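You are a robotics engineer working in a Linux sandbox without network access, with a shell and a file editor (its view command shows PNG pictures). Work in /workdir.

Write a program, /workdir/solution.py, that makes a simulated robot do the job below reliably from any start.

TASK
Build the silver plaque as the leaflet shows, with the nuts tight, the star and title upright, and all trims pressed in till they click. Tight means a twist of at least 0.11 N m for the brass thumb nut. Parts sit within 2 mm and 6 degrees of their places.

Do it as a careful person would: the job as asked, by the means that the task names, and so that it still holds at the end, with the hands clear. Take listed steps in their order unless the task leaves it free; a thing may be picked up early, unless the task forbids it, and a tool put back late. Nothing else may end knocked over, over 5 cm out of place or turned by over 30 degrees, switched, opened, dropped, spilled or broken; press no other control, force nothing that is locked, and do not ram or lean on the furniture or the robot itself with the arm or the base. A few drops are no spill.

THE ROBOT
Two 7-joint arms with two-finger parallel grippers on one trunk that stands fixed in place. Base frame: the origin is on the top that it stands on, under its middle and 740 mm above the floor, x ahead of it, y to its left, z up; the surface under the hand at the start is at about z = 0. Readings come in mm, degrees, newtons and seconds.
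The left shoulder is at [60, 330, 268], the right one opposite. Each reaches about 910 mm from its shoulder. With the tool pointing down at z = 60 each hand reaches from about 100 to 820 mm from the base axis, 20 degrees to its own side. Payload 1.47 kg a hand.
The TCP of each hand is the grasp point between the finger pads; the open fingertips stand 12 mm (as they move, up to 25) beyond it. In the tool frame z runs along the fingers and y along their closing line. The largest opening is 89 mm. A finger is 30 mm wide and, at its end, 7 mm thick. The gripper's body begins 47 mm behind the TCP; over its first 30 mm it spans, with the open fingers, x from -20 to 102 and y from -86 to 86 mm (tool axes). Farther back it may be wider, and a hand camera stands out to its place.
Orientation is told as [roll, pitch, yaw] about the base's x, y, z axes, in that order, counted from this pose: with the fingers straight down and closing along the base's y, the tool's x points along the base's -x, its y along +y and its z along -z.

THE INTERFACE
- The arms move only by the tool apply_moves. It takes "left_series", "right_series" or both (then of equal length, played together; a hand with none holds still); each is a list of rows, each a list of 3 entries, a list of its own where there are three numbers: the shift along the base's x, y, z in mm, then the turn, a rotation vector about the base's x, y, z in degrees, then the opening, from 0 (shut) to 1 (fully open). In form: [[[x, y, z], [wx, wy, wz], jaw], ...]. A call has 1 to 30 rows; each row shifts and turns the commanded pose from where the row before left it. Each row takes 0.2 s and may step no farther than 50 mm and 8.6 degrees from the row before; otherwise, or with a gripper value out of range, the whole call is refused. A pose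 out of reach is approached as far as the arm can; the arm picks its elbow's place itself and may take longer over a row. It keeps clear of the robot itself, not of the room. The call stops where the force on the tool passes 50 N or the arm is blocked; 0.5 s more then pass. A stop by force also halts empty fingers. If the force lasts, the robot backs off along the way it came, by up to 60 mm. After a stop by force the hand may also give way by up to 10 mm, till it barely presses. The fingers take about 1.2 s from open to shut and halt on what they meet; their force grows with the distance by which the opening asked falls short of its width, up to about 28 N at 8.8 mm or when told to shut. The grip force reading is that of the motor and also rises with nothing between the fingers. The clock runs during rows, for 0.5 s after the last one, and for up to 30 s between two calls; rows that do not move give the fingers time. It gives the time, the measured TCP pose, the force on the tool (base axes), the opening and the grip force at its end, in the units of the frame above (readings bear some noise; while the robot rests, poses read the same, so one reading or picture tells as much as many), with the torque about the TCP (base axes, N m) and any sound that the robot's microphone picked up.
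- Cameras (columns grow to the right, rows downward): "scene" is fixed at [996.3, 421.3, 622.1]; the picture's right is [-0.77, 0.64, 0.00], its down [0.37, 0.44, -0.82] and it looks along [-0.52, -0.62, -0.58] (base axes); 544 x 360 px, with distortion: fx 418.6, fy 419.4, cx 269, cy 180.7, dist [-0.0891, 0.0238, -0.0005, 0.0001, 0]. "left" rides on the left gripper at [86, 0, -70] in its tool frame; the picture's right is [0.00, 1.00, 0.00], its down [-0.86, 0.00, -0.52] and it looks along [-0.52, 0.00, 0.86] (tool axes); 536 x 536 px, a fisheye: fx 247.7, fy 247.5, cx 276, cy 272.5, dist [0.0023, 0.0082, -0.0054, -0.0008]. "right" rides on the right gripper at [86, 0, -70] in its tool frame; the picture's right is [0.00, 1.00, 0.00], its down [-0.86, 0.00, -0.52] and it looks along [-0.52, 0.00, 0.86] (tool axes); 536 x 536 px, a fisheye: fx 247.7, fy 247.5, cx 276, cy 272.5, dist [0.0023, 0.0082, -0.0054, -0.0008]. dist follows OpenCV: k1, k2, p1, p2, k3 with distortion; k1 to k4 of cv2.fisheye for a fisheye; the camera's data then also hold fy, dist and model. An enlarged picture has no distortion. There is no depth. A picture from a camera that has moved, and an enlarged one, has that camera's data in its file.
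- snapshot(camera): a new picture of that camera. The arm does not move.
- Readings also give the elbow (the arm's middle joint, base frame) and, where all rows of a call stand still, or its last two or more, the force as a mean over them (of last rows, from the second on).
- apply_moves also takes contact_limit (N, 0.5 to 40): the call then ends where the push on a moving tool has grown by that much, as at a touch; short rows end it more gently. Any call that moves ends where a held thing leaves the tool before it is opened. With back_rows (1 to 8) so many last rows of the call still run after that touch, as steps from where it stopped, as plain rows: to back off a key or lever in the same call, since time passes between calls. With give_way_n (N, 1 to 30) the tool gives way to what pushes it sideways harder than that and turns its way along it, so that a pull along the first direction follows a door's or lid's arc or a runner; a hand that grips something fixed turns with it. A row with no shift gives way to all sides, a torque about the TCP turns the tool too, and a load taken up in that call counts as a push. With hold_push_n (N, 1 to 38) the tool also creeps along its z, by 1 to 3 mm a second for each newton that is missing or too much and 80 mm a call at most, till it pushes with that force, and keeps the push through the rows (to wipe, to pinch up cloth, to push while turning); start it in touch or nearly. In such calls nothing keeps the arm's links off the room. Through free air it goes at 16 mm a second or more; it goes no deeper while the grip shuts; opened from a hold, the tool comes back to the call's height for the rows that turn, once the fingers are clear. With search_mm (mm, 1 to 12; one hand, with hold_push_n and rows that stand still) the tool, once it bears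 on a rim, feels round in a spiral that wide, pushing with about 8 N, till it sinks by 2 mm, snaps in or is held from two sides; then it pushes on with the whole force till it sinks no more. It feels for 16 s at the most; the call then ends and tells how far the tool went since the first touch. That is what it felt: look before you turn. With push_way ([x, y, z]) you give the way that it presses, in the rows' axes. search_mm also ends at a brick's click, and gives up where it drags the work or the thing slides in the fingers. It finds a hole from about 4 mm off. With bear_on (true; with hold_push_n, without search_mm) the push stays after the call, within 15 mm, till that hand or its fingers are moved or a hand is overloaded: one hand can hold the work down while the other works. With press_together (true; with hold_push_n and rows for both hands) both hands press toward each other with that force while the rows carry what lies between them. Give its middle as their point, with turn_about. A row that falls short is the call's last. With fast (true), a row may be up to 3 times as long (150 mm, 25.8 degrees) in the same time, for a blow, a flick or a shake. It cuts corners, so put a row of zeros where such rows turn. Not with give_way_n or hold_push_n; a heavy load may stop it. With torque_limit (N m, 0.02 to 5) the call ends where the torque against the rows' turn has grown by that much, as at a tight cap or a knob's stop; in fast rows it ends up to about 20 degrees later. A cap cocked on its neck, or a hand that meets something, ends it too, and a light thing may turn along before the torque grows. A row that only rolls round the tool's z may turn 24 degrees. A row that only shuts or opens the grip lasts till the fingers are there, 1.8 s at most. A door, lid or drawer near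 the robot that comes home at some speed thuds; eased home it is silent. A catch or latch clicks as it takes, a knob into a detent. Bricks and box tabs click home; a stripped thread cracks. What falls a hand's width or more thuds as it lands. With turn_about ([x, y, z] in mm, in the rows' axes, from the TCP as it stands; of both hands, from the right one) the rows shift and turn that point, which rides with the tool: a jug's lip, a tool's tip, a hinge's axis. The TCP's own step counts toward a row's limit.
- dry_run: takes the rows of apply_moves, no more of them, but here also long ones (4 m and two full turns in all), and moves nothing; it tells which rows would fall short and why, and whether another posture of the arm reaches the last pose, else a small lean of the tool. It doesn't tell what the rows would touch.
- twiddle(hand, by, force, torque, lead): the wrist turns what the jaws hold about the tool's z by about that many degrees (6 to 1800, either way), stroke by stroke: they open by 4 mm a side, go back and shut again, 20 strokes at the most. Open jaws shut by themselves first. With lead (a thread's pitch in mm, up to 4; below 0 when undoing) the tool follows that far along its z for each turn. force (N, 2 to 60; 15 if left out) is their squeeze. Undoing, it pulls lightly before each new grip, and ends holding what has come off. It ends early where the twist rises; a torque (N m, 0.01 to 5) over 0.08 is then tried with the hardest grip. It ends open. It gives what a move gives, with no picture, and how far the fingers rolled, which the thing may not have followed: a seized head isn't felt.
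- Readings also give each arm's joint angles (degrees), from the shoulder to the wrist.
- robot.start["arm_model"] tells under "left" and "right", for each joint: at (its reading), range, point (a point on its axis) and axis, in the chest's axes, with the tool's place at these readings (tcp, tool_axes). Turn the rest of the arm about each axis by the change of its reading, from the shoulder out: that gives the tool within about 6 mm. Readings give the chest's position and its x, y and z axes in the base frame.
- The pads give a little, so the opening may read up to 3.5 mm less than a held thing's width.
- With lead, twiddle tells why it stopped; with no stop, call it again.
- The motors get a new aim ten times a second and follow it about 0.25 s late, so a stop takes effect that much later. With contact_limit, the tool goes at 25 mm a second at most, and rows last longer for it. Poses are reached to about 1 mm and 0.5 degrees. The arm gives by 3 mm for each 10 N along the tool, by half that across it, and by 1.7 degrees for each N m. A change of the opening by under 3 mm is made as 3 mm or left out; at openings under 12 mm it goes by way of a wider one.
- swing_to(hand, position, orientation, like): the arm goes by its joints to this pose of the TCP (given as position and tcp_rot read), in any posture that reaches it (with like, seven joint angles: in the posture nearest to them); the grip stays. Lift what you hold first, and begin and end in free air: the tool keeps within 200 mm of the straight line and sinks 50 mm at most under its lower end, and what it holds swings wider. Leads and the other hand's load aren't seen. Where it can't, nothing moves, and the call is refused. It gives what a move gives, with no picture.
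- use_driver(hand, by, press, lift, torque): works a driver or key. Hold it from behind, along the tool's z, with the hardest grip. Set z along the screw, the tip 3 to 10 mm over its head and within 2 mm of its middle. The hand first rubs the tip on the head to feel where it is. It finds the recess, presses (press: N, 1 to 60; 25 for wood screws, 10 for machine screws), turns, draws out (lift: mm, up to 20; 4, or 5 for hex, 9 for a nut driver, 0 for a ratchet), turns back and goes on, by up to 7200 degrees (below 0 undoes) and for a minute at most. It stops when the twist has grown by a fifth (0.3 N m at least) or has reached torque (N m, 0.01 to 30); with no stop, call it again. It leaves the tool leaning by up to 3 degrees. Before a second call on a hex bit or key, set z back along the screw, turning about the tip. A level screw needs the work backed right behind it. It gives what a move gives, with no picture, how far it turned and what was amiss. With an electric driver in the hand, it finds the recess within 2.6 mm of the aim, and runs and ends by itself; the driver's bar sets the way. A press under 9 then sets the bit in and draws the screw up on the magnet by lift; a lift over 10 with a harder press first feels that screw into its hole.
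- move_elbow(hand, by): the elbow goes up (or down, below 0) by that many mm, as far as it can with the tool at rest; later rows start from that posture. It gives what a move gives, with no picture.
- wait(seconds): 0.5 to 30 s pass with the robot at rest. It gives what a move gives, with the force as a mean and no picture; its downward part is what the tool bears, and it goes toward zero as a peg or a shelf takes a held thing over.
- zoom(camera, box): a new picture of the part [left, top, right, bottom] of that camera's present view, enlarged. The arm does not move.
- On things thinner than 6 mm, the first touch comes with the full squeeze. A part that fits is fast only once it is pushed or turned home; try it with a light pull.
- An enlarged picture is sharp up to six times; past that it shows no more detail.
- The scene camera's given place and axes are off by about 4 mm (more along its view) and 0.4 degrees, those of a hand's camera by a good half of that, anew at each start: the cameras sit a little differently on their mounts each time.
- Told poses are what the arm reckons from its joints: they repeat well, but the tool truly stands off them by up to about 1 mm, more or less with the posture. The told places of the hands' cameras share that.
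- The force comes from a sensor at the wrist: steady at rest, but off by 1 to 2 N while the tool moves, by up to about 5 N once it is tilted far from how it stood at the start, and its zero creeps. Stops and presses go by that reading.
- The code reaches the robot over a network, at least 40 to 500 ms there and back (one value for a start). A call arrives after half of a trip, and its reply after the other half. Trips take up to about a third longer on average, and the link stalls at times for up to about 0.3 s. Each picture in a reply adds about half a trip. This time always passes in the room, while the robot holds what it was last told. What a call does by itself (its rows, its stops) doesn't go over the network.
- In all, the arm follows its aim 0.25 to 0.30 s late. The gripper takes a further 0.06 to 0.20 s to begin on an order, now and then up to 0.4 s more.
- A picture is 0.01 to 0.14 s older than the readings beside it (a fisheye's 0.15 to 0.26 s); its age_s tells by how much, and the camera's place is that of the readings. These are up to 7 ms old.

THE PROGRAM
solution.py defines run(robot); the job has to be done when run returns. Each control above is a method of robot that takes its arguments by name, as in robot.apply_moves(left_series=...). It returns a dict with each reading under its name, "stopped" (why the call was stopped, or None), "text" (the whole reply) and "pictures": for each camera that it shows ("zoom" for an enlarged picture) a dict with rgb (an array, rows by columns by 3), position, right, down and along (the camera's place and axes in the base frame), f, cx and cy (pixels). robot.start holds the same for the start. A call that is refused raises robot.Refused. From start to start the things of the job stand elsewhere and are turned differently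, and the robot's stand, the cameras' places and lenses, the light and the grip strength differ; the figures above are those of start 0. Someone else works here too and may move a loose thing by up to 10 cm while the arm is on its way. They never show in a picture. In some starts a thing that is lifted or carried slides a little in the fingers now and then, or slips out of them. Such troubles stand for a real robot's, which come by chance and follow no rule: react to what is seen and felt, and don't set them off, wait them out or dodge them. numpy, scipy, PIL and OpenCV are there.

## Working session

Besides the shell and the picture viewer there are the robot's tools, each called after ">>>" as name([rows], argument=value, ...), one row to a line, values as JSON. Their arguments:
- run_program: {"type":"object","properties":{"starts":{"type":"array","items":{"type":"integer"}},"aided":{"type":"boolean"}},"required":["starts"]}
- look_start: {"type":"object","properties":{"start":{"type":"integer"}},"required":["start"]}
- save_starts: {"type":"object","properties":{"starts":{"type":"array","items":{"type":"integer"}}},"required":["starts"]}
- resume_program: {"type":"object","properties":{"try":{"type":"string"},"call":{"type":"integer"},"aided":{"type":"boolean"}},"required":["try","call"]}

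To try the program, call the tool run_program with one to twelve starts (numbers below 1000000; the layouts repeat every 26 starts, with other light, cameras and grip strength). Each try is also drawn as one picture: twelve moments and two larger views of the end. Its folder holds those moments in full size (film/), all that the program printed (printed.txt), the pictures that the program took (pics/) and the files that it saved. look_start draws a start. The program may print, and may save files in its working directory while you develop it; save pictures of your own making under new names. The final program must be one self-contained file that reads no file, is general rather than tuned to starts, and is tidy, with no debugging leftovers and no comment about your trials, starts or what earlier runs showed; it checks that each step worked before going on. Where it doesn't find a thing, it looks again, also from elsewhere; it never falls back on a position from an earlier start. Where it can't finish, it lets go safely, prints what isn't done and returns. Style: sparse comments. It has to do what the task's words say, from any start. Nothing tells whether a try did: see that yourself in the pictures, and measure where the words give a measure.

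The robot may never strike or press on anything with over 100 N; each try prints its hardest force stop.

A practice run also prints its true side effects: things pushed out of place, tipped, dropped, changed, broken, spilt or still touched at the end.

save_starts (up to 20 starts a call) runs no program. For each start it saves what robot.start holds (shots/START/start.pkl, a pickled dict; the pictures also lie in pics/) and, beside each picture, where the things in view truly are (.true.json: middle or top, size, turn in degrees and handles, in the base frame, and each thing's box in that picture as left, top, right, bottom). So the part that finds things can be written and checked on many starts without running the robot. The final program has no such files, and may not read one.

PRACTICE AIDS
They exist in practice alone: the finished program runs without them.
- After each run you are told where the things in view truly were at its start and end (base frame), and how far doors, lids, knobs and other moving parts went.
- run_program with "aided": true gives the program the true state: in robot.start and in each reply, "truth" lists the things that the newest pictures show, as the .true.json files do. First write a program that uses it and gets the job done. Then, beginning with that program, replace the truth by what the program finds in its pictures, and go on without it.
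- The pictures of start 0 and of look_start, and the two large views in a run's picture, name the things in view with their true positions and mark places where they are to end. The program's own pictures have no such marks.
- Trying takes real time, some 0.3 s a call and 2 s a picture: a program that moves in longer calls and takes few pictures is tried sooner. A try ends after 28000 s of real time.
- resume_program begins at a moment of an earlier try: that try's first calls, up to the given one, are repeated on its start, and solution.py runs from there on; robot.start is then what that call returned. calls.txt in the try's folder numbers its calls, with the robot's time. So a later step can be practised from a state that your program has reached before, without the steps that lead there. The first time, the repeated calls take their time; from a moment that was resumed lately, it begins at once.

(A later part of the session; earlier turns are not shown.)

```bash
cd /workdir && cat src/a_geometry.py src/b_vision.py src/c_parts.py
```

```text
"""Builds the silver plaque: cards, mirror, collars, nuts, title, gems and star."""
import copy
import functools
import itertools

import cv2
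import numpy as np
from scipy.spatial.transform import Rotation

# Lengths are in mm, angles in degrees, poses are 4 x 4 matrices in the base frame.
UP = np.array([0.0, 0.0, 1.0])
FINGERS_DOWN = np.diag([-1.0, 1.0, -1.0])


def turn(vector):
    return Rotation.from_rotvec(np.asarray(vector, float), degrees=True).as_matrix()


def turn_of(axes):
    return Rotation.from_matrix(axes).as_rotvec(degrees=True)


def pose(place=(0, 0, 0), axes=None):
    out = np.eye(4)
    out[:3, 3] = place
    if axes is not None:
        out[:3, :3] = axes
    return out


def flat(x, y, z, yaw=0.0):
    return pose((x, y, z), turn(UP * yaw))


def inverse(a):
    return pose(-a[:3, :3].T @ a[:3, 3], a[:3, :3].T)


def carry(a, points):
    return np.asarray(points, float) @ a[:3, :3].T + a[:3, 3]


def shifted(a, by):
    return pose(a[:3, 3] + by, a[:3, :3])


def wrap(angle, period=360.0):
    return (angle + period / 2) % period - period / 2


def yaw_of(axes):
    q = Rotation.from_matrix(axes[:3, :3]).as_quat()
    return wrap(2 * np.degrees(np.arctan2(q[2], q[3])))


def tilt_of(a):
    return np.degrees(np.arccos(np.clip(a[2, 2], -1, 1)))


def bearing(vector):
    return np.degrees(np.arctan2(vector[1], vector[0]))


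def heading(angle):
    return np.array([np.cos(np.radians(angle)), np.sin(np.radians(angle)), 0.0])


def norm(vector):
    return np.linalg.norm(vector, axis=-1)


def apart(a, b):
    return norm(a[:2, 3] - b[:2, 3])


def box(x, y, z):
    return np.array([(a, b, c) for a in x for b in y for c in z], float)


def tool_axes(yaw, lean=0.0):
    """Fingers down; a positive lean lifts the camera's side."""
    return turn(UP * yaw) @ FINGERS_DOWN @ turn((0, lean, 0))


def tip_reach(gap):
    return np.interp(gap, (0, 12, 18, 30, 45, 65, 89), (24.3, 24.9, 25.0, 24.6, 23.3, 19.9, 12.0))


CAMERA = pose((86, 0, -70), turn((0, -31.25, 0)) @ turn((0, 0, 90)))


class Mount:
    """How far a camera sits off its told place, in the camera's own frame."""

    def __init__(self):
        self.fix = np.eye(4)
        self.white = np.ones(3, np.float32)


class View:
    def __init__(self, picture, mount):
        self.rgb = np.asarray(picture["rgb"], np.float32)
        self.lens = {key: picture.get(key) for key in ("f", "fy", "cx", "cy", "dist", "model")}
        axes = np.column_stack([picture[key] for key in ("right", "down", "along")])
        self.told = pose(picture["position"], Rotation.from_matrix(axes).as_matrix())
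        self.mount = mount
        self.hidden = self.tool = None
        self.blurs = {}

    @property
    def pose(self):
        return self.told @ self.mount.fix

    @property
    def place(self):
        return self.pose[:3, 3]

    def riding(self):
        """The same view, with the tool's frame in place of the base's."""
        out = copy.copy(self)
        out.told = CAMERA
        return out

    def project(self, points, camera=None):
        return through_lens(self.lens, carry(inverse(self.pose if camera is None else camera), points))

    def scale(self, points):
        """Pixels per mm at these points."""
        seen = carry(inverse(self.pose), points)
        depth = norm(seen) if self.lens["model"] == "fisheye" else seen[..., 2]
        return self.lens["f"] / np.maximum(depth, 1.0)

    def sample(self, pixels, image=None):
        grid = pixels.astype(np.float32).reshape(len(pixels), -1, 2)
        image = self.rgb if image is None else image
        out = cv2.remap(image, grid[..., 0], grid[..., 1], cv2.INTER_LINEAR, borderMode=cv2.BORDER_REPLICATE)
        return out.reshape(pixels.shape[:-1] + image.shape[2:])

    def blurred(self, radius):
        radius = max(0.7, round(2 * radius) / 2)
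        if radius not in self.blurs:
            self.blurs[radius] = cv2.GaussianBlur(self.rgb, (0, 0), radius)
        return self.blurs[radius]

    def hide(self, boxes):
        """Marks what lies behind these convex bodies as not seen."""
        if self.hidden is None:
            self.hidden = np.zeros(self.rgb.shape[:2], np.uint8)
        for corners in boxes:
            points = np.concatenate([(corners + k * (corners[:, None] - corners)).reshape(-1, 3) for k in (0.25, 0.5)])
            ahead = carry(inverse(self.pose), points)[:, 2] > 8
            if ahead.any():
                rim = cv2.convexHull(self.project(points[ahead]).clip(-1e4, 1e4).round().astype(np.int32))
                cv2.fillConvexPoly(self.hidden, rim, 255)

    def shows(self, pixels, margin=2):
        rows, columns = self.rgb.shape[:2]
        inside = (pixels >= margin).all(-1) & (pixels <= (columns - 1 - margin, rows - 1 - margin)).all(-1)
        if self.hidden is not None:
            inside &= self.sample(pixels, self.hidden) == 0
        return inside


def through_lens(lens, seen):
    f, k = np.array([lens["f"], lens["fy"] or lens["f"]]), lens["dist"]
    centre = np.array([lens["cx"], lens["cy"]])
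    if lens["model"] == "fisheye":
        radius = np.maximum(norm(seen[..., :2]), 1e-9)
        angle = np.arctan2(radius, seen[..., 2])
        bent = angle * np.polyval([k[3], k[2], k[1], k[0], 1], angle ** 2)
        return centre + f * seen[..., :2] * (bent / radius)[..., None]
    plane = seen[..., :2] / np.maximum(seen[..., 2:], 1e-3)
    if k is not None:
        plane = plane * np.polyval([k[4], k[1], k[0], 1], np.minimum((plane ** 2).sum(-1), 1.5))[..., None]
    return centre + f * plane


def zoom_box(lens, seen):
    """The box of a fisheye's picture whose undistorted enlargement takes in these points."""
    plane = np.clip(seen[:, :2] / np.maximum(seen[:, 2:], 1), (-1.0, -1.75), (1.0, 0.25))
    half = max(np.ptp(plane, axis=0).max() / 2, 0.19)
    centre = np.clip((plane.min(0) + plane.max(0)) / 2, (half - 1, half - 1.75), 1 - half)
    corners = through_lens(lens, box(*(centre[:, None] + (-half, half)), [1])).reshape(2, 2, 2)
    sides = corners[0, :, 0].max(), corners[:, 0, 1].max(), corners[1, :, 0].min(), corners[:, 1, 1].min()
    return [int(np.clip(round(side), 0, 535)) for side in sides]


def along_loop(corners, spacing, margin=0.0):
    """Points and unit tangents spread evenly round a closed polygon."""
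    sides = np.roll(corners, -1, 0) - corners
    lengths = norm(sides)
    ends = np.cumsum(lengths)
    count = max(8, int(ends[-1] / spacing))
    run = (np.arange(count) + 0.5) * ends[-1] / count
    side = np.searchsorted(ends, run)
    left = ends[side] - run
    tangents = sides[side] / lengths[side, None]
    points = corners[side] + tangents * (lengths[side] - left)[:, None]
    keep = np.minimum(left, lengths[side] - left) >= np.minimum(margin, 0.3 * lengths[side])
    return points[keep], tangents[keep]


class Face:
    """A flat top face, given by loops that have the face on their left."""

    def __init__(self, loops, spacing=2.0):
        found = [along_loop(np.asarray(loop, float), spacing, 1.0) for loop in loops]
        self.points, self.tangents = (np.concatenate(part) for part in zip(*found))

    def contour(self, eye):
        return self.points, self.tangents


class Solid:
    """A union of convex pieces, each given by points, with level loops that show from above or from below."""

    def __init__(self, pieces, above=(), below=(), spacing=0.8):
        self.pieces, self.spacing = [np.asarray(piece, float) for piece in pieces], spacing
        self.points = np.concatenate(self.pieces)
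        self.rims = [(side, along_loop(loop[::side], spacing)) for side, loops in ((1, above), (-1, below))
                     for loop in loops]

    def contour(self, eye):
        sight = self.points.mean(0) - eye
        sight /= norm(sight)
        right = np.cross(sight, np.eye(3)[np.argmin(abs(sight))])
        right /= norm(right)
        axes = np.column_stack([right, np.cross(right, sight), sight])

        def plane(points):
            seen = (points - eye) @ axes
            return (100 * seen[:, :2] / seen[:, 2:]).astype(np.float32)

        loops = [piece[cv2.convexHull(plane(piece), returnPoints=False)[:, 0]] for piece in self.pieces]
        hulls = [plane(loop) for loop in loops]
        found = [rim for side, rim in self.rims if side * (eye[2] - rim[0][0, 2]) > 0.25 * norm(eye)]
        for loop in loops:
            points, tangents = along_loop(loop, self.spacing)
            keep, seen = np.ones(len(points), bool), plane(points)
            for other, hull in zip(loops, hulls):
                if other is not loop:
                    side, to = np.roll(hull, -1, 0) - hull, seen[:, None] - hull
                    keep &= (side[:, 0] * to[..., 1] - side[:, 1] * to[..., 0] < -0.05 * norm(side)).any(1)
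            found.append((points[keep], tangents[keep]))
        return tuple(np.concatenate(part) for part in zip(*found))


def first_edge(profile, steps):
    """Favours the first change of colour on the way out of a matt face."""
    change = norm(np.gradient(profile, axis=1))
    strayed = np.maximum.accumulate(norm(profile - profile[:, :2].mean(1, keepdims=True)), 1)
    before = np.pad(strayed, ((0, 0), (5, 0)))[:, :-5]
    return change, change * np.exp(-(before / 45) ** 2)


class Edges:
    """The edges that one view shows near a shape's contour."""

    def __init__(self, view, shape, at, reach, judge):
        self.view = view
        points, tangents = shape.contour(carry(inverse(at), view.place))
        pixels = view.project(carry(at, points))
        along = view.project(carry(at, points + 0.1 * tangents)) - pixels
        along /= np.maximum(norm(along), 1e-9)[:, None]
        outward = along[:, ::-1] * (-1, 1)
        scale = view.scale(carry(at, points))
        span = max(reach * np.median(scale), 4.0)
        steps = np.linspace(-span, span, 2 * min(int(span / 0.7), 20) + 1)
        lines = pixels[:, None] + steps[:, None] * outward[:, None]
        width = min(0.25 * shape_spacing(points) * np.median(scale), 3.0)
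        blurred = view.blurred(0.6 * (steps[1] - steps[0]))
        profile = sum(view.sample(lines + k * width * along[:, None], blurred) for k in (-1, 0, 1)) / 3
        change, liking = judge(profile, steps)
        peak = (change[:, 1:-1] >= change[:, :-2]) & (change[:, 1:-1] >= change[:, 2:])
        liking = liking[:, 1:-1] * peak * np.exp(-0.7 * (steps[1:-1] / span) ** 2)
        best, rows = liking.argmax(1) + 1, np.arange(len(points))
        low, top, high = (change[rows, best + k] for k in (-1, 0, 1))
        offset = steps[best] + (steps[1] - steps[0]) * 0.5 * (high - low) / np.maximum(2 * top - low - high, 1e-6)
        offset = np.clip(offset, -span, span)
        keep = view.shows(lines[:, [0, -1]]).all(1)
        self.share_shown = keep.mean()
        self.points, self.outward, self.scale = points[keep], outward[keep], scale[keep]
        self.found = (pixels + offset[:, None] * outward)[keep]
        self.weight = np.clip(liking.max(1) / 6, 0, 1)[keep]

    def miss(self, at, fix=None):
        camera = None if fix is None else self.view.told @ fix
        return ((self.view.project(carry(at, self.points), camera) - self.found) * self.outward).sum(1) / self.scale


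def shape_spacing(points):
    return np.median(norm(np.diff(points, axis=0)))


def nudged(a, step, middle=np.zeros(3)):
    axes = turn(step[3:]) @ a[:3, :3]
    return pose(carry(a, middle) + step[:3] - axes @ middle, axes)


def descend(misses, weight, step, loose, width):
    """Robust least squares on a step that is held near zero by the spreads in loose."""
    loose, step = np.asarray(loose, float), step.copy()
    free = np.flatnonzero(loose)
    for _ in range(4):
        miss = misses(step)
        slope = np.column_stack([(misses(step + 0.01 * np.eye(len(step))[k]) - miss) / 0.01 for k in free])
        trust = weight / (1 + (miss / width) ** 2) ** 2 / 0.5 ** 2
        system = slope.T @ (slope * trust[:, None]) + np.diag(loose[free] ** -2)
        step[free] -= np.linalg.solve(system, slope.T @ (trust * miss) + step[free] / loose[free] ** 2)
    return step


def fit(views, shape, guess, loose, reaches, judge=first_edge):
    """The pose near guess that lays the shape on the views' edges, and the share of it that agrees."""
    step, middle = np.zeros(6), UP * shape.points[:, 2].mean()
    for reach in reaches:
        edges = [Edges(view, shape, nudged(guess, step, middle), reach, judge) for view in views]
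        weight = np.concatenate([e.weight for e in edges])

        def misses(trial):
            at = nudged(guess, trial, middle)
            return np.concatenate([e.miss(at) for e in edges])

        if len(weight) < 12:
            return guess, 0.0
        step = descend(misses, weight, step, loose, 0.5 * reach)
    return nudged(guess, step, middle), float(np.mean(weight * np.exp(-(misses(step) / 0.5) ** 2)))


def calibrate(views, shape, guess, loose, reaches, judge=first_edge):
    """Fits the shape and the camera's mount together; the views must differ by rolls of the wrist."""
    mount = views[0].mount
    step, first = np.zeros(12), mount.fix
    for reach in reaches:
        edges = [Edges(view, shape, nudged(guess, step[:6]), reach, judge) for view in views]
        weight = np.concatenate([e.weight for e in edges])

        def misses(trial):
            at, fix = nudged(guess, trial[:6]), nudged(first, trial[6:])
            return np.concatenate([e.miss(at, fix) for e in edges])

        step = descend(misses, weight, step, (*loose, 2, 2, 2, 0.3, 0.3, 0.3), 0.5 * reach)
        mount.fix = nudged(first, step[6:])
    return nudged(guess, step[:6]), float(np.mean(weight * np.exp(-(misses(step) / 0.5) ** 2)))


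# Each part has its origin in the middle of the face that it sits on, and x toward the plaque's top end.
BOARD, SHEET, LAYER, POST_TOP, PIN_TOP, SHOULDER = 20.0, 5.0, 5.2, 62.5, 51.0, 45.0
TRAY, STRIP, CARD_REST = 6.0, 11.0, 14.0
CORNERS = [(57, 35), (57, -35), (-57, -35), (-57, 35)]
WINDOW_X, GEM_X, TITLE_X = 19.0, -24.0, -45.0


def oblong(length, width, z, bevel=0.0, x=0.0):
    a, b = length / 2, width / 2
    corners = [(a, b - bevel), (a - bevel, b), (bevel - a, b), (-a, b - bevel)] if bevel else [(a, b), (-a, b)]
    corners += [(-p, -q) for p, q in corners]
    return np.array([(x + p, q, z) for p, q in corners], float)


def ring(radius, z, sides=24, x=0.0, y=0.0):
    return np.array([radius * heading((k + 0.5) * 360 / sides) + (x, y, z) for k in range(sides)])


def rings(*sizes):
    return [ring(radius, z) for radius, z in sizes]


def star_outline(z):
    return np.array([(21.8, 10.6)[k % 2] * heading(36 * k) + UP * z for k in range(10)])


def star_solid(thickness):
    corners = star_outline(0)
    points = [np.vstack([corners[[k - 1, k, k + 1]], -0.3 * corners[k]]) for k in range(0, 10, 2)]
    return Solid([np.vstack([point, point + UP * thickness]) for point in points],
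                 [corners + UP * thickness], [corners, ring(2.7, 0)[::-1]])


class Sheet:
    """A flat part. The fingers close along its x, on a piece of that width whose middle lies at grip."""

    def __init__(self, name, colour, loops, width, grip, level):
        self.name, self.colour, self.loops, self.width, self.grip = name, colour, loops, width, grip
        self.face = Face(loops, 2.0 if len(loops) > 1 else 1.0)
        self.seat = flat(0 if len(loops) > 1 else WINDOW_X, 0, BOARD + LAYER * level)


def card(colour, window, level):
    hole = oblong(window, window, SHEET, 0.0 if colour == "brown" else window / 10, WINDOW_X)
    inner = WINDOW_X - window / 2
    return Sheet(f"{colour} card", colour, [oblong(134, 90, SHEET, 2.0), hole[::-1]], inner + 67, (inner - 67) / 2, level)


MIRROR = Sheet("mirror tile", "grey", [oblong(51.7, 51.7, 4.0, 1.5)], 51.7, 0.0, 0)
BROWN, BLACK, BLUE, RED, SILVER = (card(*sizes, level) for level, sizes in enumerate(
    (("brown", 54.5), ("black", 44.0), ("blue", 50.0), ("red", 56.0), ("silver", 63.0))))
SHEETS = [BROWN, MIRROR, BLACK, BLUE, RED, SILVER]
FRONT = SILVER.seat[2, 3] + SHEET

BOARD_SOLID = Solid([np.concatenate([oblong(170 - inset, 126 - inset, z, 1.0) for inset, z in
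                                     ((4, 0), (0, 2), (0, 17), (1.6, 19), (6, 20))])], spacing=2.5)
TRAY_LOOPS = [oblong(250, 220, TRAY, x=30), oblong(26, 210, STRIP)]
TRAY_FACE = Face(TRAY_LOOPS, 3.0)
POST_FACE = Face([ring(4.9, SHOULDER, x=WINDOW_X), ring(2.0, PIN_TOP, x=WINDOW_X)], 0.6)
BOARD_LOOPS = [oblong(170, 126, BOARD - 4)]
TITLE_BORDER = Face([oblong(14.5, 45.6, 8)], 1.0)


class Kind:
    """A kind of small part.

    period is the turn after which it looks the same, 0 if it is round; hold is the height at which it is gripped;
    ways lists the bearing, width and middle of each grip; foot is the pin or tab under it.
    """

    def __init__(self, name, colour, count, solid, outline, period, hold, ways, foot=None):
        self.name, self.colour, self.count, self.solid, self.outline = name, colour, count, solid, outline
        self.period, self.hold, self.ways, self.foot = period, hold, ways, foot
        self.points = solid.points if foot is None else np.vstack([solid.points, foot])
        self.height, self.depth = self.points[:, 2].max(), -self.points[:, 2].min()
        self.middle = UP * self.height / 2

    def covers(self, at, point):
        outline = carry(at, self.outline)[:, :2].astype(np.float32)
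        return cv2.pointPolygonTest(outline, (float(point[0]), float(point[1])), True) > -3.5


def round_ways(width):
    return [(angle, width, 0.0) for angle in range(0, 360, 15)]


COLLAR_SOLID = Solid([np.vstack(rings((7.9, 0), (7.9, 8)))], [ring(7.9, 8), ring(3.4, 8)[::-1]],
                     [ring(7.9, 0), ring(3.4, 0)[::-1]])
NUT_SOLID = Solid([np.vstack(rings((8.9, 0), (8.9, 11.8), (7, 14.1), (3.5, 15.6), (0.5, 16)))], [ring(8.8, 11.9)],
                  [ring(8.9, 0), ring(3.1, 0)[::-1]])
GEM_SOLID = Solid([np.vstack(rings((6.9, 0), (6.9, 8.2), (4.1, 11)))], rings((6.9, 8.2), (4.1, 11)), [ring(6.9, 0)])
TITLE_SOLID = Solid([np.vstack([oblong(17 - inset, 47.6 - inset, z, 0.5) for inset, z in
                                ((1, 0), (0, 0.5), (0, 7.5), (1, 8))])])
COLLAR = Kind("collar", "black", 4, COLLAR_SOLID, ring(7.5, 0), 0, 5.8, round_ways(15.6))
NUT = Kind("nut", "gold", 4, NUT_SOLID, ring(9, 0), 0, 7.0, round_ways(17.8))
RED_GEM, BLUE_GEM = (Kind(f"{colour} gem", colour, count, GEM_SOLID, ring(7, 0), 0, 5.6, round_ways(13.6),
                          np.vstack(rings((2.6, 0), (2.6, -4.5)))) for colour, count in (("red", 1), ("blue", 2)))
TITLE = Kind("title", "gold", 1, TITLE_SOLID, oblong(18, 47, 0), 180, 5.6,
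             [(angle, 47.6 if angle % 180 else 17.0, 0.0) for angle in range(0, 360, 90)],
             np.vstack([oblong(6.5, 30, z) for z in (0, -4.8)]))
STAR = Kind("star", "gold", 1, star_solid(10.7), star_outline(0), 72, 7.0,
            [(angle, 39.4, -2.1 if angle % 72 else 2.1) for angle in range(0, 360, 36)])
KINDS = [TITLE, STAR, NUT, RED_GEM, BLUE_GEM, COLLAR]
GEMS = (RED_GEM, BLUE_GEM)

NUT_LEAD, NUT_BASE = POST_TOP - 2.3, FRONT + COLLAR.height
TRIMS = [(TITLE, flat(TITLE_X, 0, FRONT)), (RED_GEM, flat(GEM_X, 0, FRONT)), (BLUE_GEM, flat(GEM_X, 22, FRONT)),
         (BLUE_GEM, flat(GEM_X, -22, FRONT)), (STAR, flat(WINDOW_X, 0, SHOULDER))]
```

```bash
cd /workdir && cat src/d_finding.py src/e_arm.py
```

```text
def ramp(value, low, high):
    return np.clip((value - low) / (high - low), 0, 1)


def disc(radius):
    return cv2.getStructuringElement(cv2.MORPH_ELLIPSE, (2 * int(radius) + 1,) * 2)


def correlate(image, kernel):
    return cv2.filter2D(image.astype(np.float32), -1, kernel.astype(np.float32))


def white_of(rgb):
    """The camera's colour cast, from the brightest of the nearly grey pixels."""
    pixels = cv2.blur(rgb, (5, 5)).reshape(-1, 3)
    top = pixels.max(1)
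    pixels = pixels[(top - pixels.min(1) < 0.22 * top) & (top < 245) & (top > 90)]
    if len(pixels) < 500:
        return np.ones(3, np.float32)
    white = np.median(pixels[pixels[:, 1] >= np.median(pixels[:, 1])], 0)
    return white / white.mean()


def evidence(rgb, colour, scale):
    """How much each pixel, at scale pixels per mm, looks like a part of that colour."""
    r, g, b = cv2.split(cv2.GaussianBlur(rgb, (0, 0), 0.8))
    top = np.maximum(np.maximum(r, g), b) + 15
    if colour == "gold":
        return ramp((np.minimum(1.15 * r, g) - b) / top, 0.17, 0.29)
    if colour == "red":
        return ramp((r - 1.3 * g + 0.3 * np.minimum(b, g + 20)) / top, 0.18, 0.32)
    if colour == "blue":
        return ramp((b - np.maximum(r, g)) / top, 0.10, 0.22)
    not_mat = ramp((g - r) / top, 0.17, 0.09)
    grey = not_mat * ramp((r - b) / top, 0.14, 0.07) * ramp((b - g) / top, 0.22, 0.14)
    around = spread(g, cv2.MORPH_CLOSE, 13 * scale)
    darker = ramp(1 - g / (around + 1), 0.12, 0.28)
    alone = 1 - spread(not_mat * ramp(g / (around + 1), 0.7, 0.85), cv2.MORPH_OPEN, 11 * scale)
    return grey * np.maximum(darker, alone * ramp(g / np.percentile(g, 98), 0.95, 0.75))


def shade(rgb, colour):
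    """How much each pixel looks like a wide face of that colour."""
    if colour in ("red", "blue"):
        return evidence(rgb, colour, 1.0)
    r, g, b = cv2.split(rgb)
    top = rgb.max(-1) + 15
    light = top / np.percentile(top, 97)
    if colour == "brown":
        return ramp((g - b) / top, 0.08, 0.16) * ramp((r - g) / top, 0.04, 0.1)
    if colour == "board":
        return ramp((r - g) / top, -0.06, 0.03) * ramp(light, 0.85, 0.6) * ramp((r - b) / top, 0.55, 0.4)
    grey = ramp(np.ptp(rgb, axis=-1) / top, 0.26, 0.16)
    return grey * {"black": ramp(light, 0.62, 0.42), "silver": ramp(light, 0.42, 0.62), "grey": 1.0}[colour]


def spread(image, operation, radius):
    """A morphological operation with a wide disc, worked out on a smaller picture."""
    shrink = max(1.0, radius / 16)
    small = cv2.resize(image, None, fx=1 / shrink, fy=1 / shrink, interpolation=cv2.INTER_AREA)
    return cv2.resize(cv2.morphologyEx(small, operation, disc(radius / shrink)), image.shape[::-1])


class TopView:
    """A view laid out on the level z, with rows along x and columns along y."""

    def __init__(self, view, low, high, z, cell=0.6):
        self.low, self.z, self.cell = np.array(low[:2], float), z, cell
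        x, y = np.meshgrid(*(np.arange(a, b, cell) for a, b in zip(low[:2], high[:2])), indexing="ij")
        self.points = np.dstack([x, y, np.full_like(x, z)])
        pixels = view.project(self.points)
        self.rgb = view.sample(pixels, view.blurred(0.4 * cell * view.scale(self.points.mean((0, 1)))) if cell > 1 else None)
        self.rgb[..., :3] /= view.mount.white
        self.shown = view.shows(pixels, 0)

    def stamp(self, outline, size):
        mask = np.zeros((2 * size + 1,) * 2, np.uint8)
        corners = ((outline[:, 1::-1] / self.cell + size) * 16).round().astype(np.int32)
        return cv2.fillPoly(mask, [corners], 1, shift=4).astype(np.float32)

    def matches(self, seen, outline, yaws, least):
        """Poses at which the outline is filled, and its surroundings are not, best first."""
        size, scores = int((norm(outline[:, :2]).max() + 7) / self.cell), []
        for yaw in yaws:
            inside = self.stamp(carry(flat(0, 0, 0, yaw), outline), size)
            around = cv2.dilate(inside, disc(6 / self.cell)) - cv2.dilate(inside, disc(2.5 / self.cell))
            scores.append(correlate(seen * self.shown, inside / inside.sum() - 1.2 * around / around.sum()))
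        return self.peaks(np.array(scores), yaws, least, 10)

    def outlines(self, loops, colour, period=360):
        """Poses at which edges run along the loops and the face between them has the colour, best first."""
        light = cv2.GaussianBlur(np.log(self.rgb + 20), (0, 0), 0.8)
        down, right = np.gradient(light, axis=(0, 1))
        slant = ((down + 1j * right) ** 2).sum(-1)
        slant = slant / (abs(slant) + 0.03 ** 2) * cv2.erode(self.shown.astype(np.uint8), disc(2))
        tint = shade(self.rgb, colour) * self.shown
        edge, size = Face(loops, self.cell), int(norm(loops[0][:, :2]).max() / self.cell) + 4
        yaws, scores = np.arange(0, period, 3 if size * self.cell > 100 else 5), []
        for yaw in yaws:
            at = flat(0, 0, 0, yaw)
            along = carry(at, edge.tangents)
            lines = np.zeros((2 * size + 1,) * 2, complex)
            cells = (carry(at, edge.points)[:, :2] / self.cell + size).round().astype(int)
            np.add.at(lines, tuple(cells.T), -(along[:, 0] + 1j * along[:, 1]) ** 2 / len(cells))
            sharp = sum(correlate(part(slant), part(lines)) for part in (np.real, np.imag))
            face = abs(sum(self.stamp(carry(at, loop), size) * (-1) ** k for k, loop in enumerate(loops)))
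            scores.append(sharp * (0.25 + correlate(tint, face / face.sum())))
        return self.peaks(np.array(scores), yaws, 0.3, 25)

    def peaks(self, scores, yaws, least, spacing):
        best, found = scores.max(0) * self.shown, []
        while len(found) < 12:
            at = np.unravel_index(best.argmax(), best.shape)
            if best[at] < least:
                break
            found.append((float(best[at]), flat(*self.points[at], yaws[scores[:, at[0], at[1]].argmax()])))
            best[norm(self.points - self.points[at]) < spacing] = 0
        return found

    def rim(self, at):
        """The share of the way round a small thing on which it has a sharp edge."""
        rays = np.array([heading(angle) for angle in range(0, 360, 15)])
        cells = ((at[:2, 3] + rays[:, None, :2] * np.arange(3.5, 12, self.cell)[:, None] - self.low) / self.cell)
        cells = cells.astype(np.float32)
        profile = cv2.remap(cv2.GaussianBlur(self.rgb, (0, 0), 0.8), cells[..., 1], cells[..., 0], cv2.INTER_LINEAR)
        change = norm(profile[:, 3:] - profile[:, :-3]) / ((profile[:, 3:] + profile[:, :-3]).mean(-1) + 40)
        return float(np.mean(ramp(change.max(1), 0.08, 0.2)))

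    def small_parts(self):
        """(kind, score, pose) of all that looks like a small part."""
        seen = {colour: evidence(self.rgb, colour, 1 / self.cell) for colour in ("gold", "red", "blue", "black")}
        found = []
        for kind in KINDS:
            yaws = np.arange(0, kind.period or 1, 9)
            for score, at in self.matches(seen[kind.colour], kind.outline, yaws, 0.66 if kind.period else 0.45):
                score *= self.rim(at) if kind is COLLAR else 1
                if score > 0.42:
                    found.append((kind, score, at))
                    corners = (carry(at, kind.outline)[:, 1::-1] - self.low[::-1]) / self.cell
                    for image in seen.values():
                        cv2.fillPoly(image, [corners.round().astype(np.int32)], 0)
        return found


def board_edge(profile, steps):
    """Favours the change from brown to green on the way out."""
    greenness = 200 * (profile[..., 1] - profile[..., 0]) / (profile.mean(-1) + 20)
    change = np.maximum(np.gradient(greenness, axis=1), 0)
    return change, change


def dark_line(profile, steps):
    """Favours a thin line that is darker than both its sides."""
    light = np.log(profile[..., :2].mean(-1) + 20)
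    stride = max(1, int(round(5 / (steps[1] - steps[0]))))
    padded = np.pad(light, ((0, 0), (stride, stride)), "edge")
    depth = 40 * np.maximum(np.minimum(padded[:, :-2 * stride], padded[:, 2 * stride:]) - light, 0)
    return -light, depth


def tinted(view, colour, place):
    """The view with a fourth layer that tells where the colour is."""
    out = copy.copy(view)
    out.rgb = np.dstack([view.rgb, evidence(view.rgb / view.mount.white, colour, float(view.scale(place)))])
    out.blurs = {}
    return out


def tinted_edge(profile, steps):
    """Favours edges with the part's colour inside and without it outside."""
    change = norm(np.gradient(profile[..., :3], axis=1)) * 150 / (profile[..., :3].mean(-1) + 40)
    stride = max(1, int(round(3 / (steps[1] - steps[0]))))
    tint = np.pad(profile[..., 3], ((0, 0), (stride, stride)), "edge")
    inside, outside = tint[:, :-2 * stride], tint[:, 2 * stride:]
    return change, np.minimum(change, 8 + change / 4) * (0.1 + inside * (1.25 - outside))


def crossing(eyes, points):
    """The point nearest to the lines of sight."""
    rays = (points - eyes) / norm(points - eyes)[:, None]
    across = np.eye(3) - rays[:, :, None] * rays[:, None]
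    return np.linalg.solve(across.sum(0) + 1e-4 * np.eye(3), np.einsum("nij,nj->i", across, eyes) + 1e-4 * points[0])


def coverage(views, kind, at):
    """How well the part's colour fills its figure in the tinted views, and ends there; a gem's pin is white."""
    scores = []
    for view in views:
        def figure(pieces):
            mask = np.zeros(view.rgb.shape[:2], np.uint8)
            for piece in pieces:
                cv2.fillConvexPoly(mask, cv2.convexHull(view.project(carry(at, piece)).round().astype(np.int32)), 1)
            return mask

        body, tint = figure(kind.solid.pieces), view.rgb[..., 3]
        near = cv2.distanceTransform(1 - body, cv2.DIST_L2, 3) < 2 * view.scale(at[:3, 3])
        if kind in GEMS and carry(inverse(at), view.place)[2] < 0:
            body[figure([kind.foot]) > 0] = 0
        near &= view.hidden == 0
        scores.append((tint * body)[near].sum() / (np.maximum(tint, body)[near].sum() + 1))
    return float(np.mean(scores))


def read_title(views, at):
    """The title's pose by its border line, turned so that its x is the lettering's up, and how clearly it reads."""
    at, quality = fit(views, TITLE_BORDER, at, (2, 2, 2, 8, 5, 4), (2, 1.3, 0.8, 0.8), dark_line)
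    up, along = np.meshgrid(np.arange(-0.7, 2.2, 0.15), np.arange(0.0, 8.0, 0.15))
    bare = np.dstack([up, along, np.full_like(up, 8)])
    # The upper half of the two Ls holds far less ink than the place opposite to it.
    ink = np.zeros(2)
    for view in views:
        for k, side in enumerate((1, -1)):
            light = view.sample(view.project(carry(at, bare * (side, side, 1))))[..., :2].mean(-1)
            ink[k] += np.mean(1 - light / cv2.dilate(light, disc(9)).clip(1))
    sureness = (ink[1] - ink[0]) / (ink.sum() + 0.05 * len(views))
    return at @ flat(0, 0, 0, 180 * (sureness < 0)), quality * ramp(abs(sureness), 0.03, 0.12)


def locate(views, kind, rough):
    """The pose of the small part near rough, however it lies, and how well it fits."""
    views = [tinted(view, kind.colour, rough) for view in views]
    sights = []
    for view in views:
        top = TopView(view, rough - 45, rough + 45, rough[2])
        found = top.matches(top.rgb[..., 3], kind.outline, np.arange(0, kind.period or 1, 6), 0.25)
        if found:
            sights.append((view.place, max(found, key=lambda f: f[0] - norm(f[1][:3, 3] - rough) / 50)[1]))
    if len(sights) < 2:
        return None, 0.0
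    middle = crossing(np.array([eye for eye, _ in sights]), np.array([at[:3, 3] for _, at in sights]))
    level, loose = sights[1][1][:3, :3], (4, 4, 4, 15, 15, 8)

    def tried(axes, spreads, reaches):
        return fit(views, kind.solid, pose(middle - axes @ kind.middle, axes), spreads, reaches, tinted_edge)

    def judged(at, quality):
        return at, (quality + coverage(views, kind, at)) / 2

    flips = [level, turn((180, 0, 0))] if kind in GEMS else [level]
    best = max((judged(*tried(axes, (4, 4, 4, 0, 0, 8 * bool(kind.period)), (4, 2, 1, 1))) for axes in flips),
               key=lambda t: t[1])
    tilts = {STAR: (15,), TITLE: (30,), COLLAR: (30, 60, 90)}.get(kind, (35, 90, 135))
    tries = [tried(turn(tilt * heading(way)) @ level, loose, (3, 2)) for tilt in tilts for way in range(0, 360, 45)]
    tries = [judged(*fit(views, kind.solid, at, loose, (2, 1, 1), tinted_edge))
             for at, _ in sorted(tries, key=lambda t: -t[1])[:5] + [best]]
    free = max(tries, key=lambda t: t[1])
    if free[1] > best[1] + 0.025 and 5 < tilt_of(free[0]) < 165:
        best = free
    if kind is TITLE:
        return read_title(views, best[0])
    at = best[0] @ pose(UP * 8, turn((180, 0, 0))) if kind is COLLAR and tilt_of(best[0]) > 90 else best[0]
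    if not kind.period:
        at = pose(at[:3, 3], turn(UP * bearing(at[:3, 2])) @ turn((0, tilt_of(at), 0)))
    return at, best[1]


class Trouble(Exception):
    """A step did not work."""


SAFE_HEIGHT = 112.0
GIVE = np.array([0.12, 0.12, 0.3])  # mm by which the arm gives for each newton


def finger_boxes(gap):
    """The spans of the pads, their backing and the knuckles, in the tool's frame."""
    tip, half = tip_reach(gap), gap / 2
    return [spans for side in (-1, 1) for spans in (
        ((-15, 15), (side * half, side * (half + 6.5)), (tip - 40, tip)),
        ((-9, 9), (side * half, side * (half + 12.5)), (tip - 45, tip - 8)),
        ((-15, 15), (side * min(half, 12), side * (1.45 * half + 30)), (-60, tip - 42)))]


BODY = ((-25, 28), (-62, 62), (-130, -45))


def yaw_of_tool(at):
    return yaw_of(at[:3, :3] @ FINGERS_DOWN)


def upright(at, height):
    return pose((*at[:2, 3], height), tool_axes(yaw_of_tool(at)))


class Arm:
    """One arm; aim is the pose that it has been told to hold."""

    def __init__(self, rig, side):
        self.rig, self.side = rig, side
        self.mount = Mount()
        first = View(rig.reading["pictures"][side], self.mount)
        self.lens, self.mount.white = first.lens, white_of(first.rgb)
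        self.sign = 1 if side == "left" else -1
        self.shoulder = np.array([60.0, 330.0 * self.sign, 268.0])
        self.opening, self.aim, self.load = self.gap, self.at, None

    def read(self, name):
        return self.rig.reading[f"{self.side}_{name}"]

    @property
    def at(self):
        axes = Rotation.from_euler("xyz", self.read("tcp_rot"), degrees=True).as_matrix()
        return pose(self.read("position"), axes @ FINGERS_DOWN)

    @property
    def gap(self):
        return self.read("finger_gap")

    @property
    def force(self):
        return np.array(self.read("ft_force"), float)

    def middle(self, place):
        """The yaw at which the wrist is near the middle of its range, over that place."""
        return 155 * self.sign + bearing(place[:2] - self.shoulder[:2])

    def strain(self, goal):
        return abs(wrap(yaw_of_tool(goal) - self.middle(goal[:3, 3])))

    def rows(self, goals, step=48.0, pause=0):
        """Rows from the aim through the goals, which keep the wrist in its range."""
        rows, last = [], self.aim
        near = self.middle(last[:3, 3]) + self.sign * self.read("joint angles")[6]
        for goal in goals:
            yaws = [around + wrap(yaw_of_tool(a) - around)
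                    for a, around in ((last, near), (goal, self.middle(goal[:3, 3])))]
            leans = [turn(-UP * yaw) @ a[:3, :3] for yaw, a in zip(yaws, (last, goal))]
            lean, shift = turn_of(leans[1] @ leans[0].T), goal[:3, 3] - last[:3, 3]
            rolls = norm(shift) + norm(lean) + abs(last[2, 2] + 1) < 1e-6
            swing = np.hypot(yaws[1] - yaws[0], norm(lean)) / (23.0 if rolls else 8.2)
            count = int(np.ceil(max(norm(shift) / step, swing, 1e-6)))
            axes = [turn(UP * np.interp(k, (0, 1), yaws)) @ turn(lean * k) @ leans[0]
                    for k in np.linspace(0, 1, count + 1)]
            rows += [self.row(shift / count, turn_of(b @ a.T)) for a, b in zip(axes, axes[1:])] + [self.row()] * pause
            last, near = goal, yaws[1]
        return rows

    def row(self, shift=(0, 0, 0), by=(0, 0, 0), opening=None):
        return [[round(float(v), 4) for v in shift], [round(float(v), 4) for v in by],
                float(np.clip((self.opening if opening is None else opening) / 89, 0, 1))]

    def play(self, rows, aim=None, **options):
        """Runs the rows, which end at aim if that is known, and tells why they stopped, if they did."""
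        for first in range(0, len(rows), 30):
            stopped = self.rig.call("apply_moves", **{f"{self.side}_series": rows[first:first + 30]},
                                    **options)["stopped"]
            if stopped:
                break
        self.aim = self.at if stopped or aim is None else aim
        if self.load and self.gap < self.load.width - 4:
            raise Trouble(f"the {self.load.kind.name} has slipped out")
        return stopped

    def off(self, goal, point=(0, 0, 0)):
        """The shift of a point of the tool, and the turn, that are still missing to goal."""
        at = self.at
        return carry(goal, point) - carry(at, point), turn_of(goal[:3, :3] @ at[:3, :3].T)

    def go(self, *goals, step=48.0):
        for _ in range(3):
            stopped = self.play(self.rows(goals, step, 1), goals[-1])
            shift, angle = self.off(goals[-1])
            if stopped or (norm(shift) < 2.5 and norm(angle) < 1.5):
                break
            self.aim, goals = self.at, goals[-1:]
        if stopped or norm(shift) > 4 or norm(angle) > 3:
            raise Trouble(f"the {self.side} hand did not get to {goals[-1][:3, 3].round()}")
        self.aim = nudged(goals[-1], -0.3 * np.r_[shift, angle])

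    def travel(self, goal, opening=None):
        """Goes up, across with the fingers down, and down to goal."""
        start = self.aim
        heights = [max(a[2, 3], SAFE_HEIGHT) for a in (start, goal)]
        way = []
        if start[2, 3] < SAFE_HEIGHT - 3:
            way.append(shifted(start, UP * (heights[0] - start[2, 3])))
        if start[2, 2] > -0.95:
            way.append(upright(start, heights[0]))
        if goal[2, 2] > -0.95:
            way.append(upright(goal, heights[1]))
        way.append(shifted(goal, UP * (heights[1] - goal[2, 3])))
        if opening is not None:
            self.opening = opening
        self.go(*way, *[goal] * bool(goal[2, 3] < heights[1]))
        if opening is not None and abs(self.gap - opening) > 2.5:
            self.grip(opening)

    def settle(self, goal, within, point=(0, 0, 25)):
        """Takes out what the arm is still off goal; it ignores steps of a millimetre, so it comes anew."""
        for _ in range(3):
            shift, angle = self.off(goal, point)
            if norm(shift[:2]) < within and abs(shift[2]) < 0.4 + within and norm(angle) < 0.1 + within:
                break
            shift -= np.cross(np.radians(angle), goal[:3, :3] @ point)
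            away = np.cross(UP, heading(bearing(goal[:3, 3] - self.shoulder))) + 3 * UP
            self.play([self.row(shift + away, angle + UP), self.row(-away, -UP), self.row()])
        self.aim = goal

    def feel(self, down, limit=2.0, step=1.2):
        """Moves slowly down by so much, and tells whether something was met on the way."""
        goal = shifted(self.aim, -UP * down)
        return bool(self.play(self.rows([goal], step), goal, contact_limit=limit))

    def rise(self, by=14.0):
        if self.feel(-by, 7.0, 3.5):
            raise Trouble(f"the {self.side} hand is caught")

    def grip(self, opening):
        self.opening = opening
        self.play([self.row()], self.aim)

    def ease(self, rest):
        """Gives way until the force on the tool is back at rest."""
        for _ in range(4):
            if norm(self.force - rest) < 2.5:
                break
            self.play([self.row(GIVE * (self.force - rest)), self.row()])
        self.aim = self.at

    def search(self, width):
        """Feels round under a light push until the held part sinks in."""
        rest = self.force
        self.play([self.row()] * 3, hold_push_n=8, search_mm=width)
        self.ease(rest)

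    def press(self, force, done=lambda: False):
        """Pushes down harder and harder, giving way to the sides, until done() or up to that force."""
        rest = self.force
        for _ in range(8):
            load = self.force - rest
            if done() or load[2] > force - 2:
                break
            step = GIVE * (*load[:2], -min(10.0, force - load[2]))
            if self.play([self.row(step / 2)] * 2 + [self.row()]):
                break
        self.ease(rest)

    def look(self, points=None):
        """A picture of the hand's camera, enlarged round the points if any are given."""
        if points is None:
            picture = self.rig.picture("snapshot", camera=self.side)[self.side]
        else:
            frame = zoom_box(self.lens, carry(inverse(self.at @ CAMERA @ self.mount.fix), points))
            picture = self.rig.picture("zoom", camera=self.side, box=frame)["zoom"]
        view = View(picture, self.mount)
        view.tool = view.told @ inverse(CAMERA)
        view.hide([carry(view.tool, box(*spans)) for spans in [BODY] + finger_boxes(self.gap)])
        return view


class Rig:
    def __init__(self, robot):
        self.robot, self.reading, self.clicks = robot, dict(robot.start), 0
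        self.left, self.right = Arm(self, "left"), Arm(self, "right")

    def ask(self, name, **arguments):
        try:
            reply = getattr(self.robot, name)(**arguments)
        except self.robot.Refused as refusal:
            raise Trouble(f"{name} was refused: {refusal}") from refusal
        self.clicks += sum(line.startswith("heard") and ("snap" in line or "click" in line)
                           for line in reply["text"].splitlines())
        return reply

    def call(self, name, **arguments):
        self.reading = self.ask(name, **arguments)
        return self.reading

    def picture(self, name, **arguments):
        return self.ask(name, **arguments)["pictures"]
```

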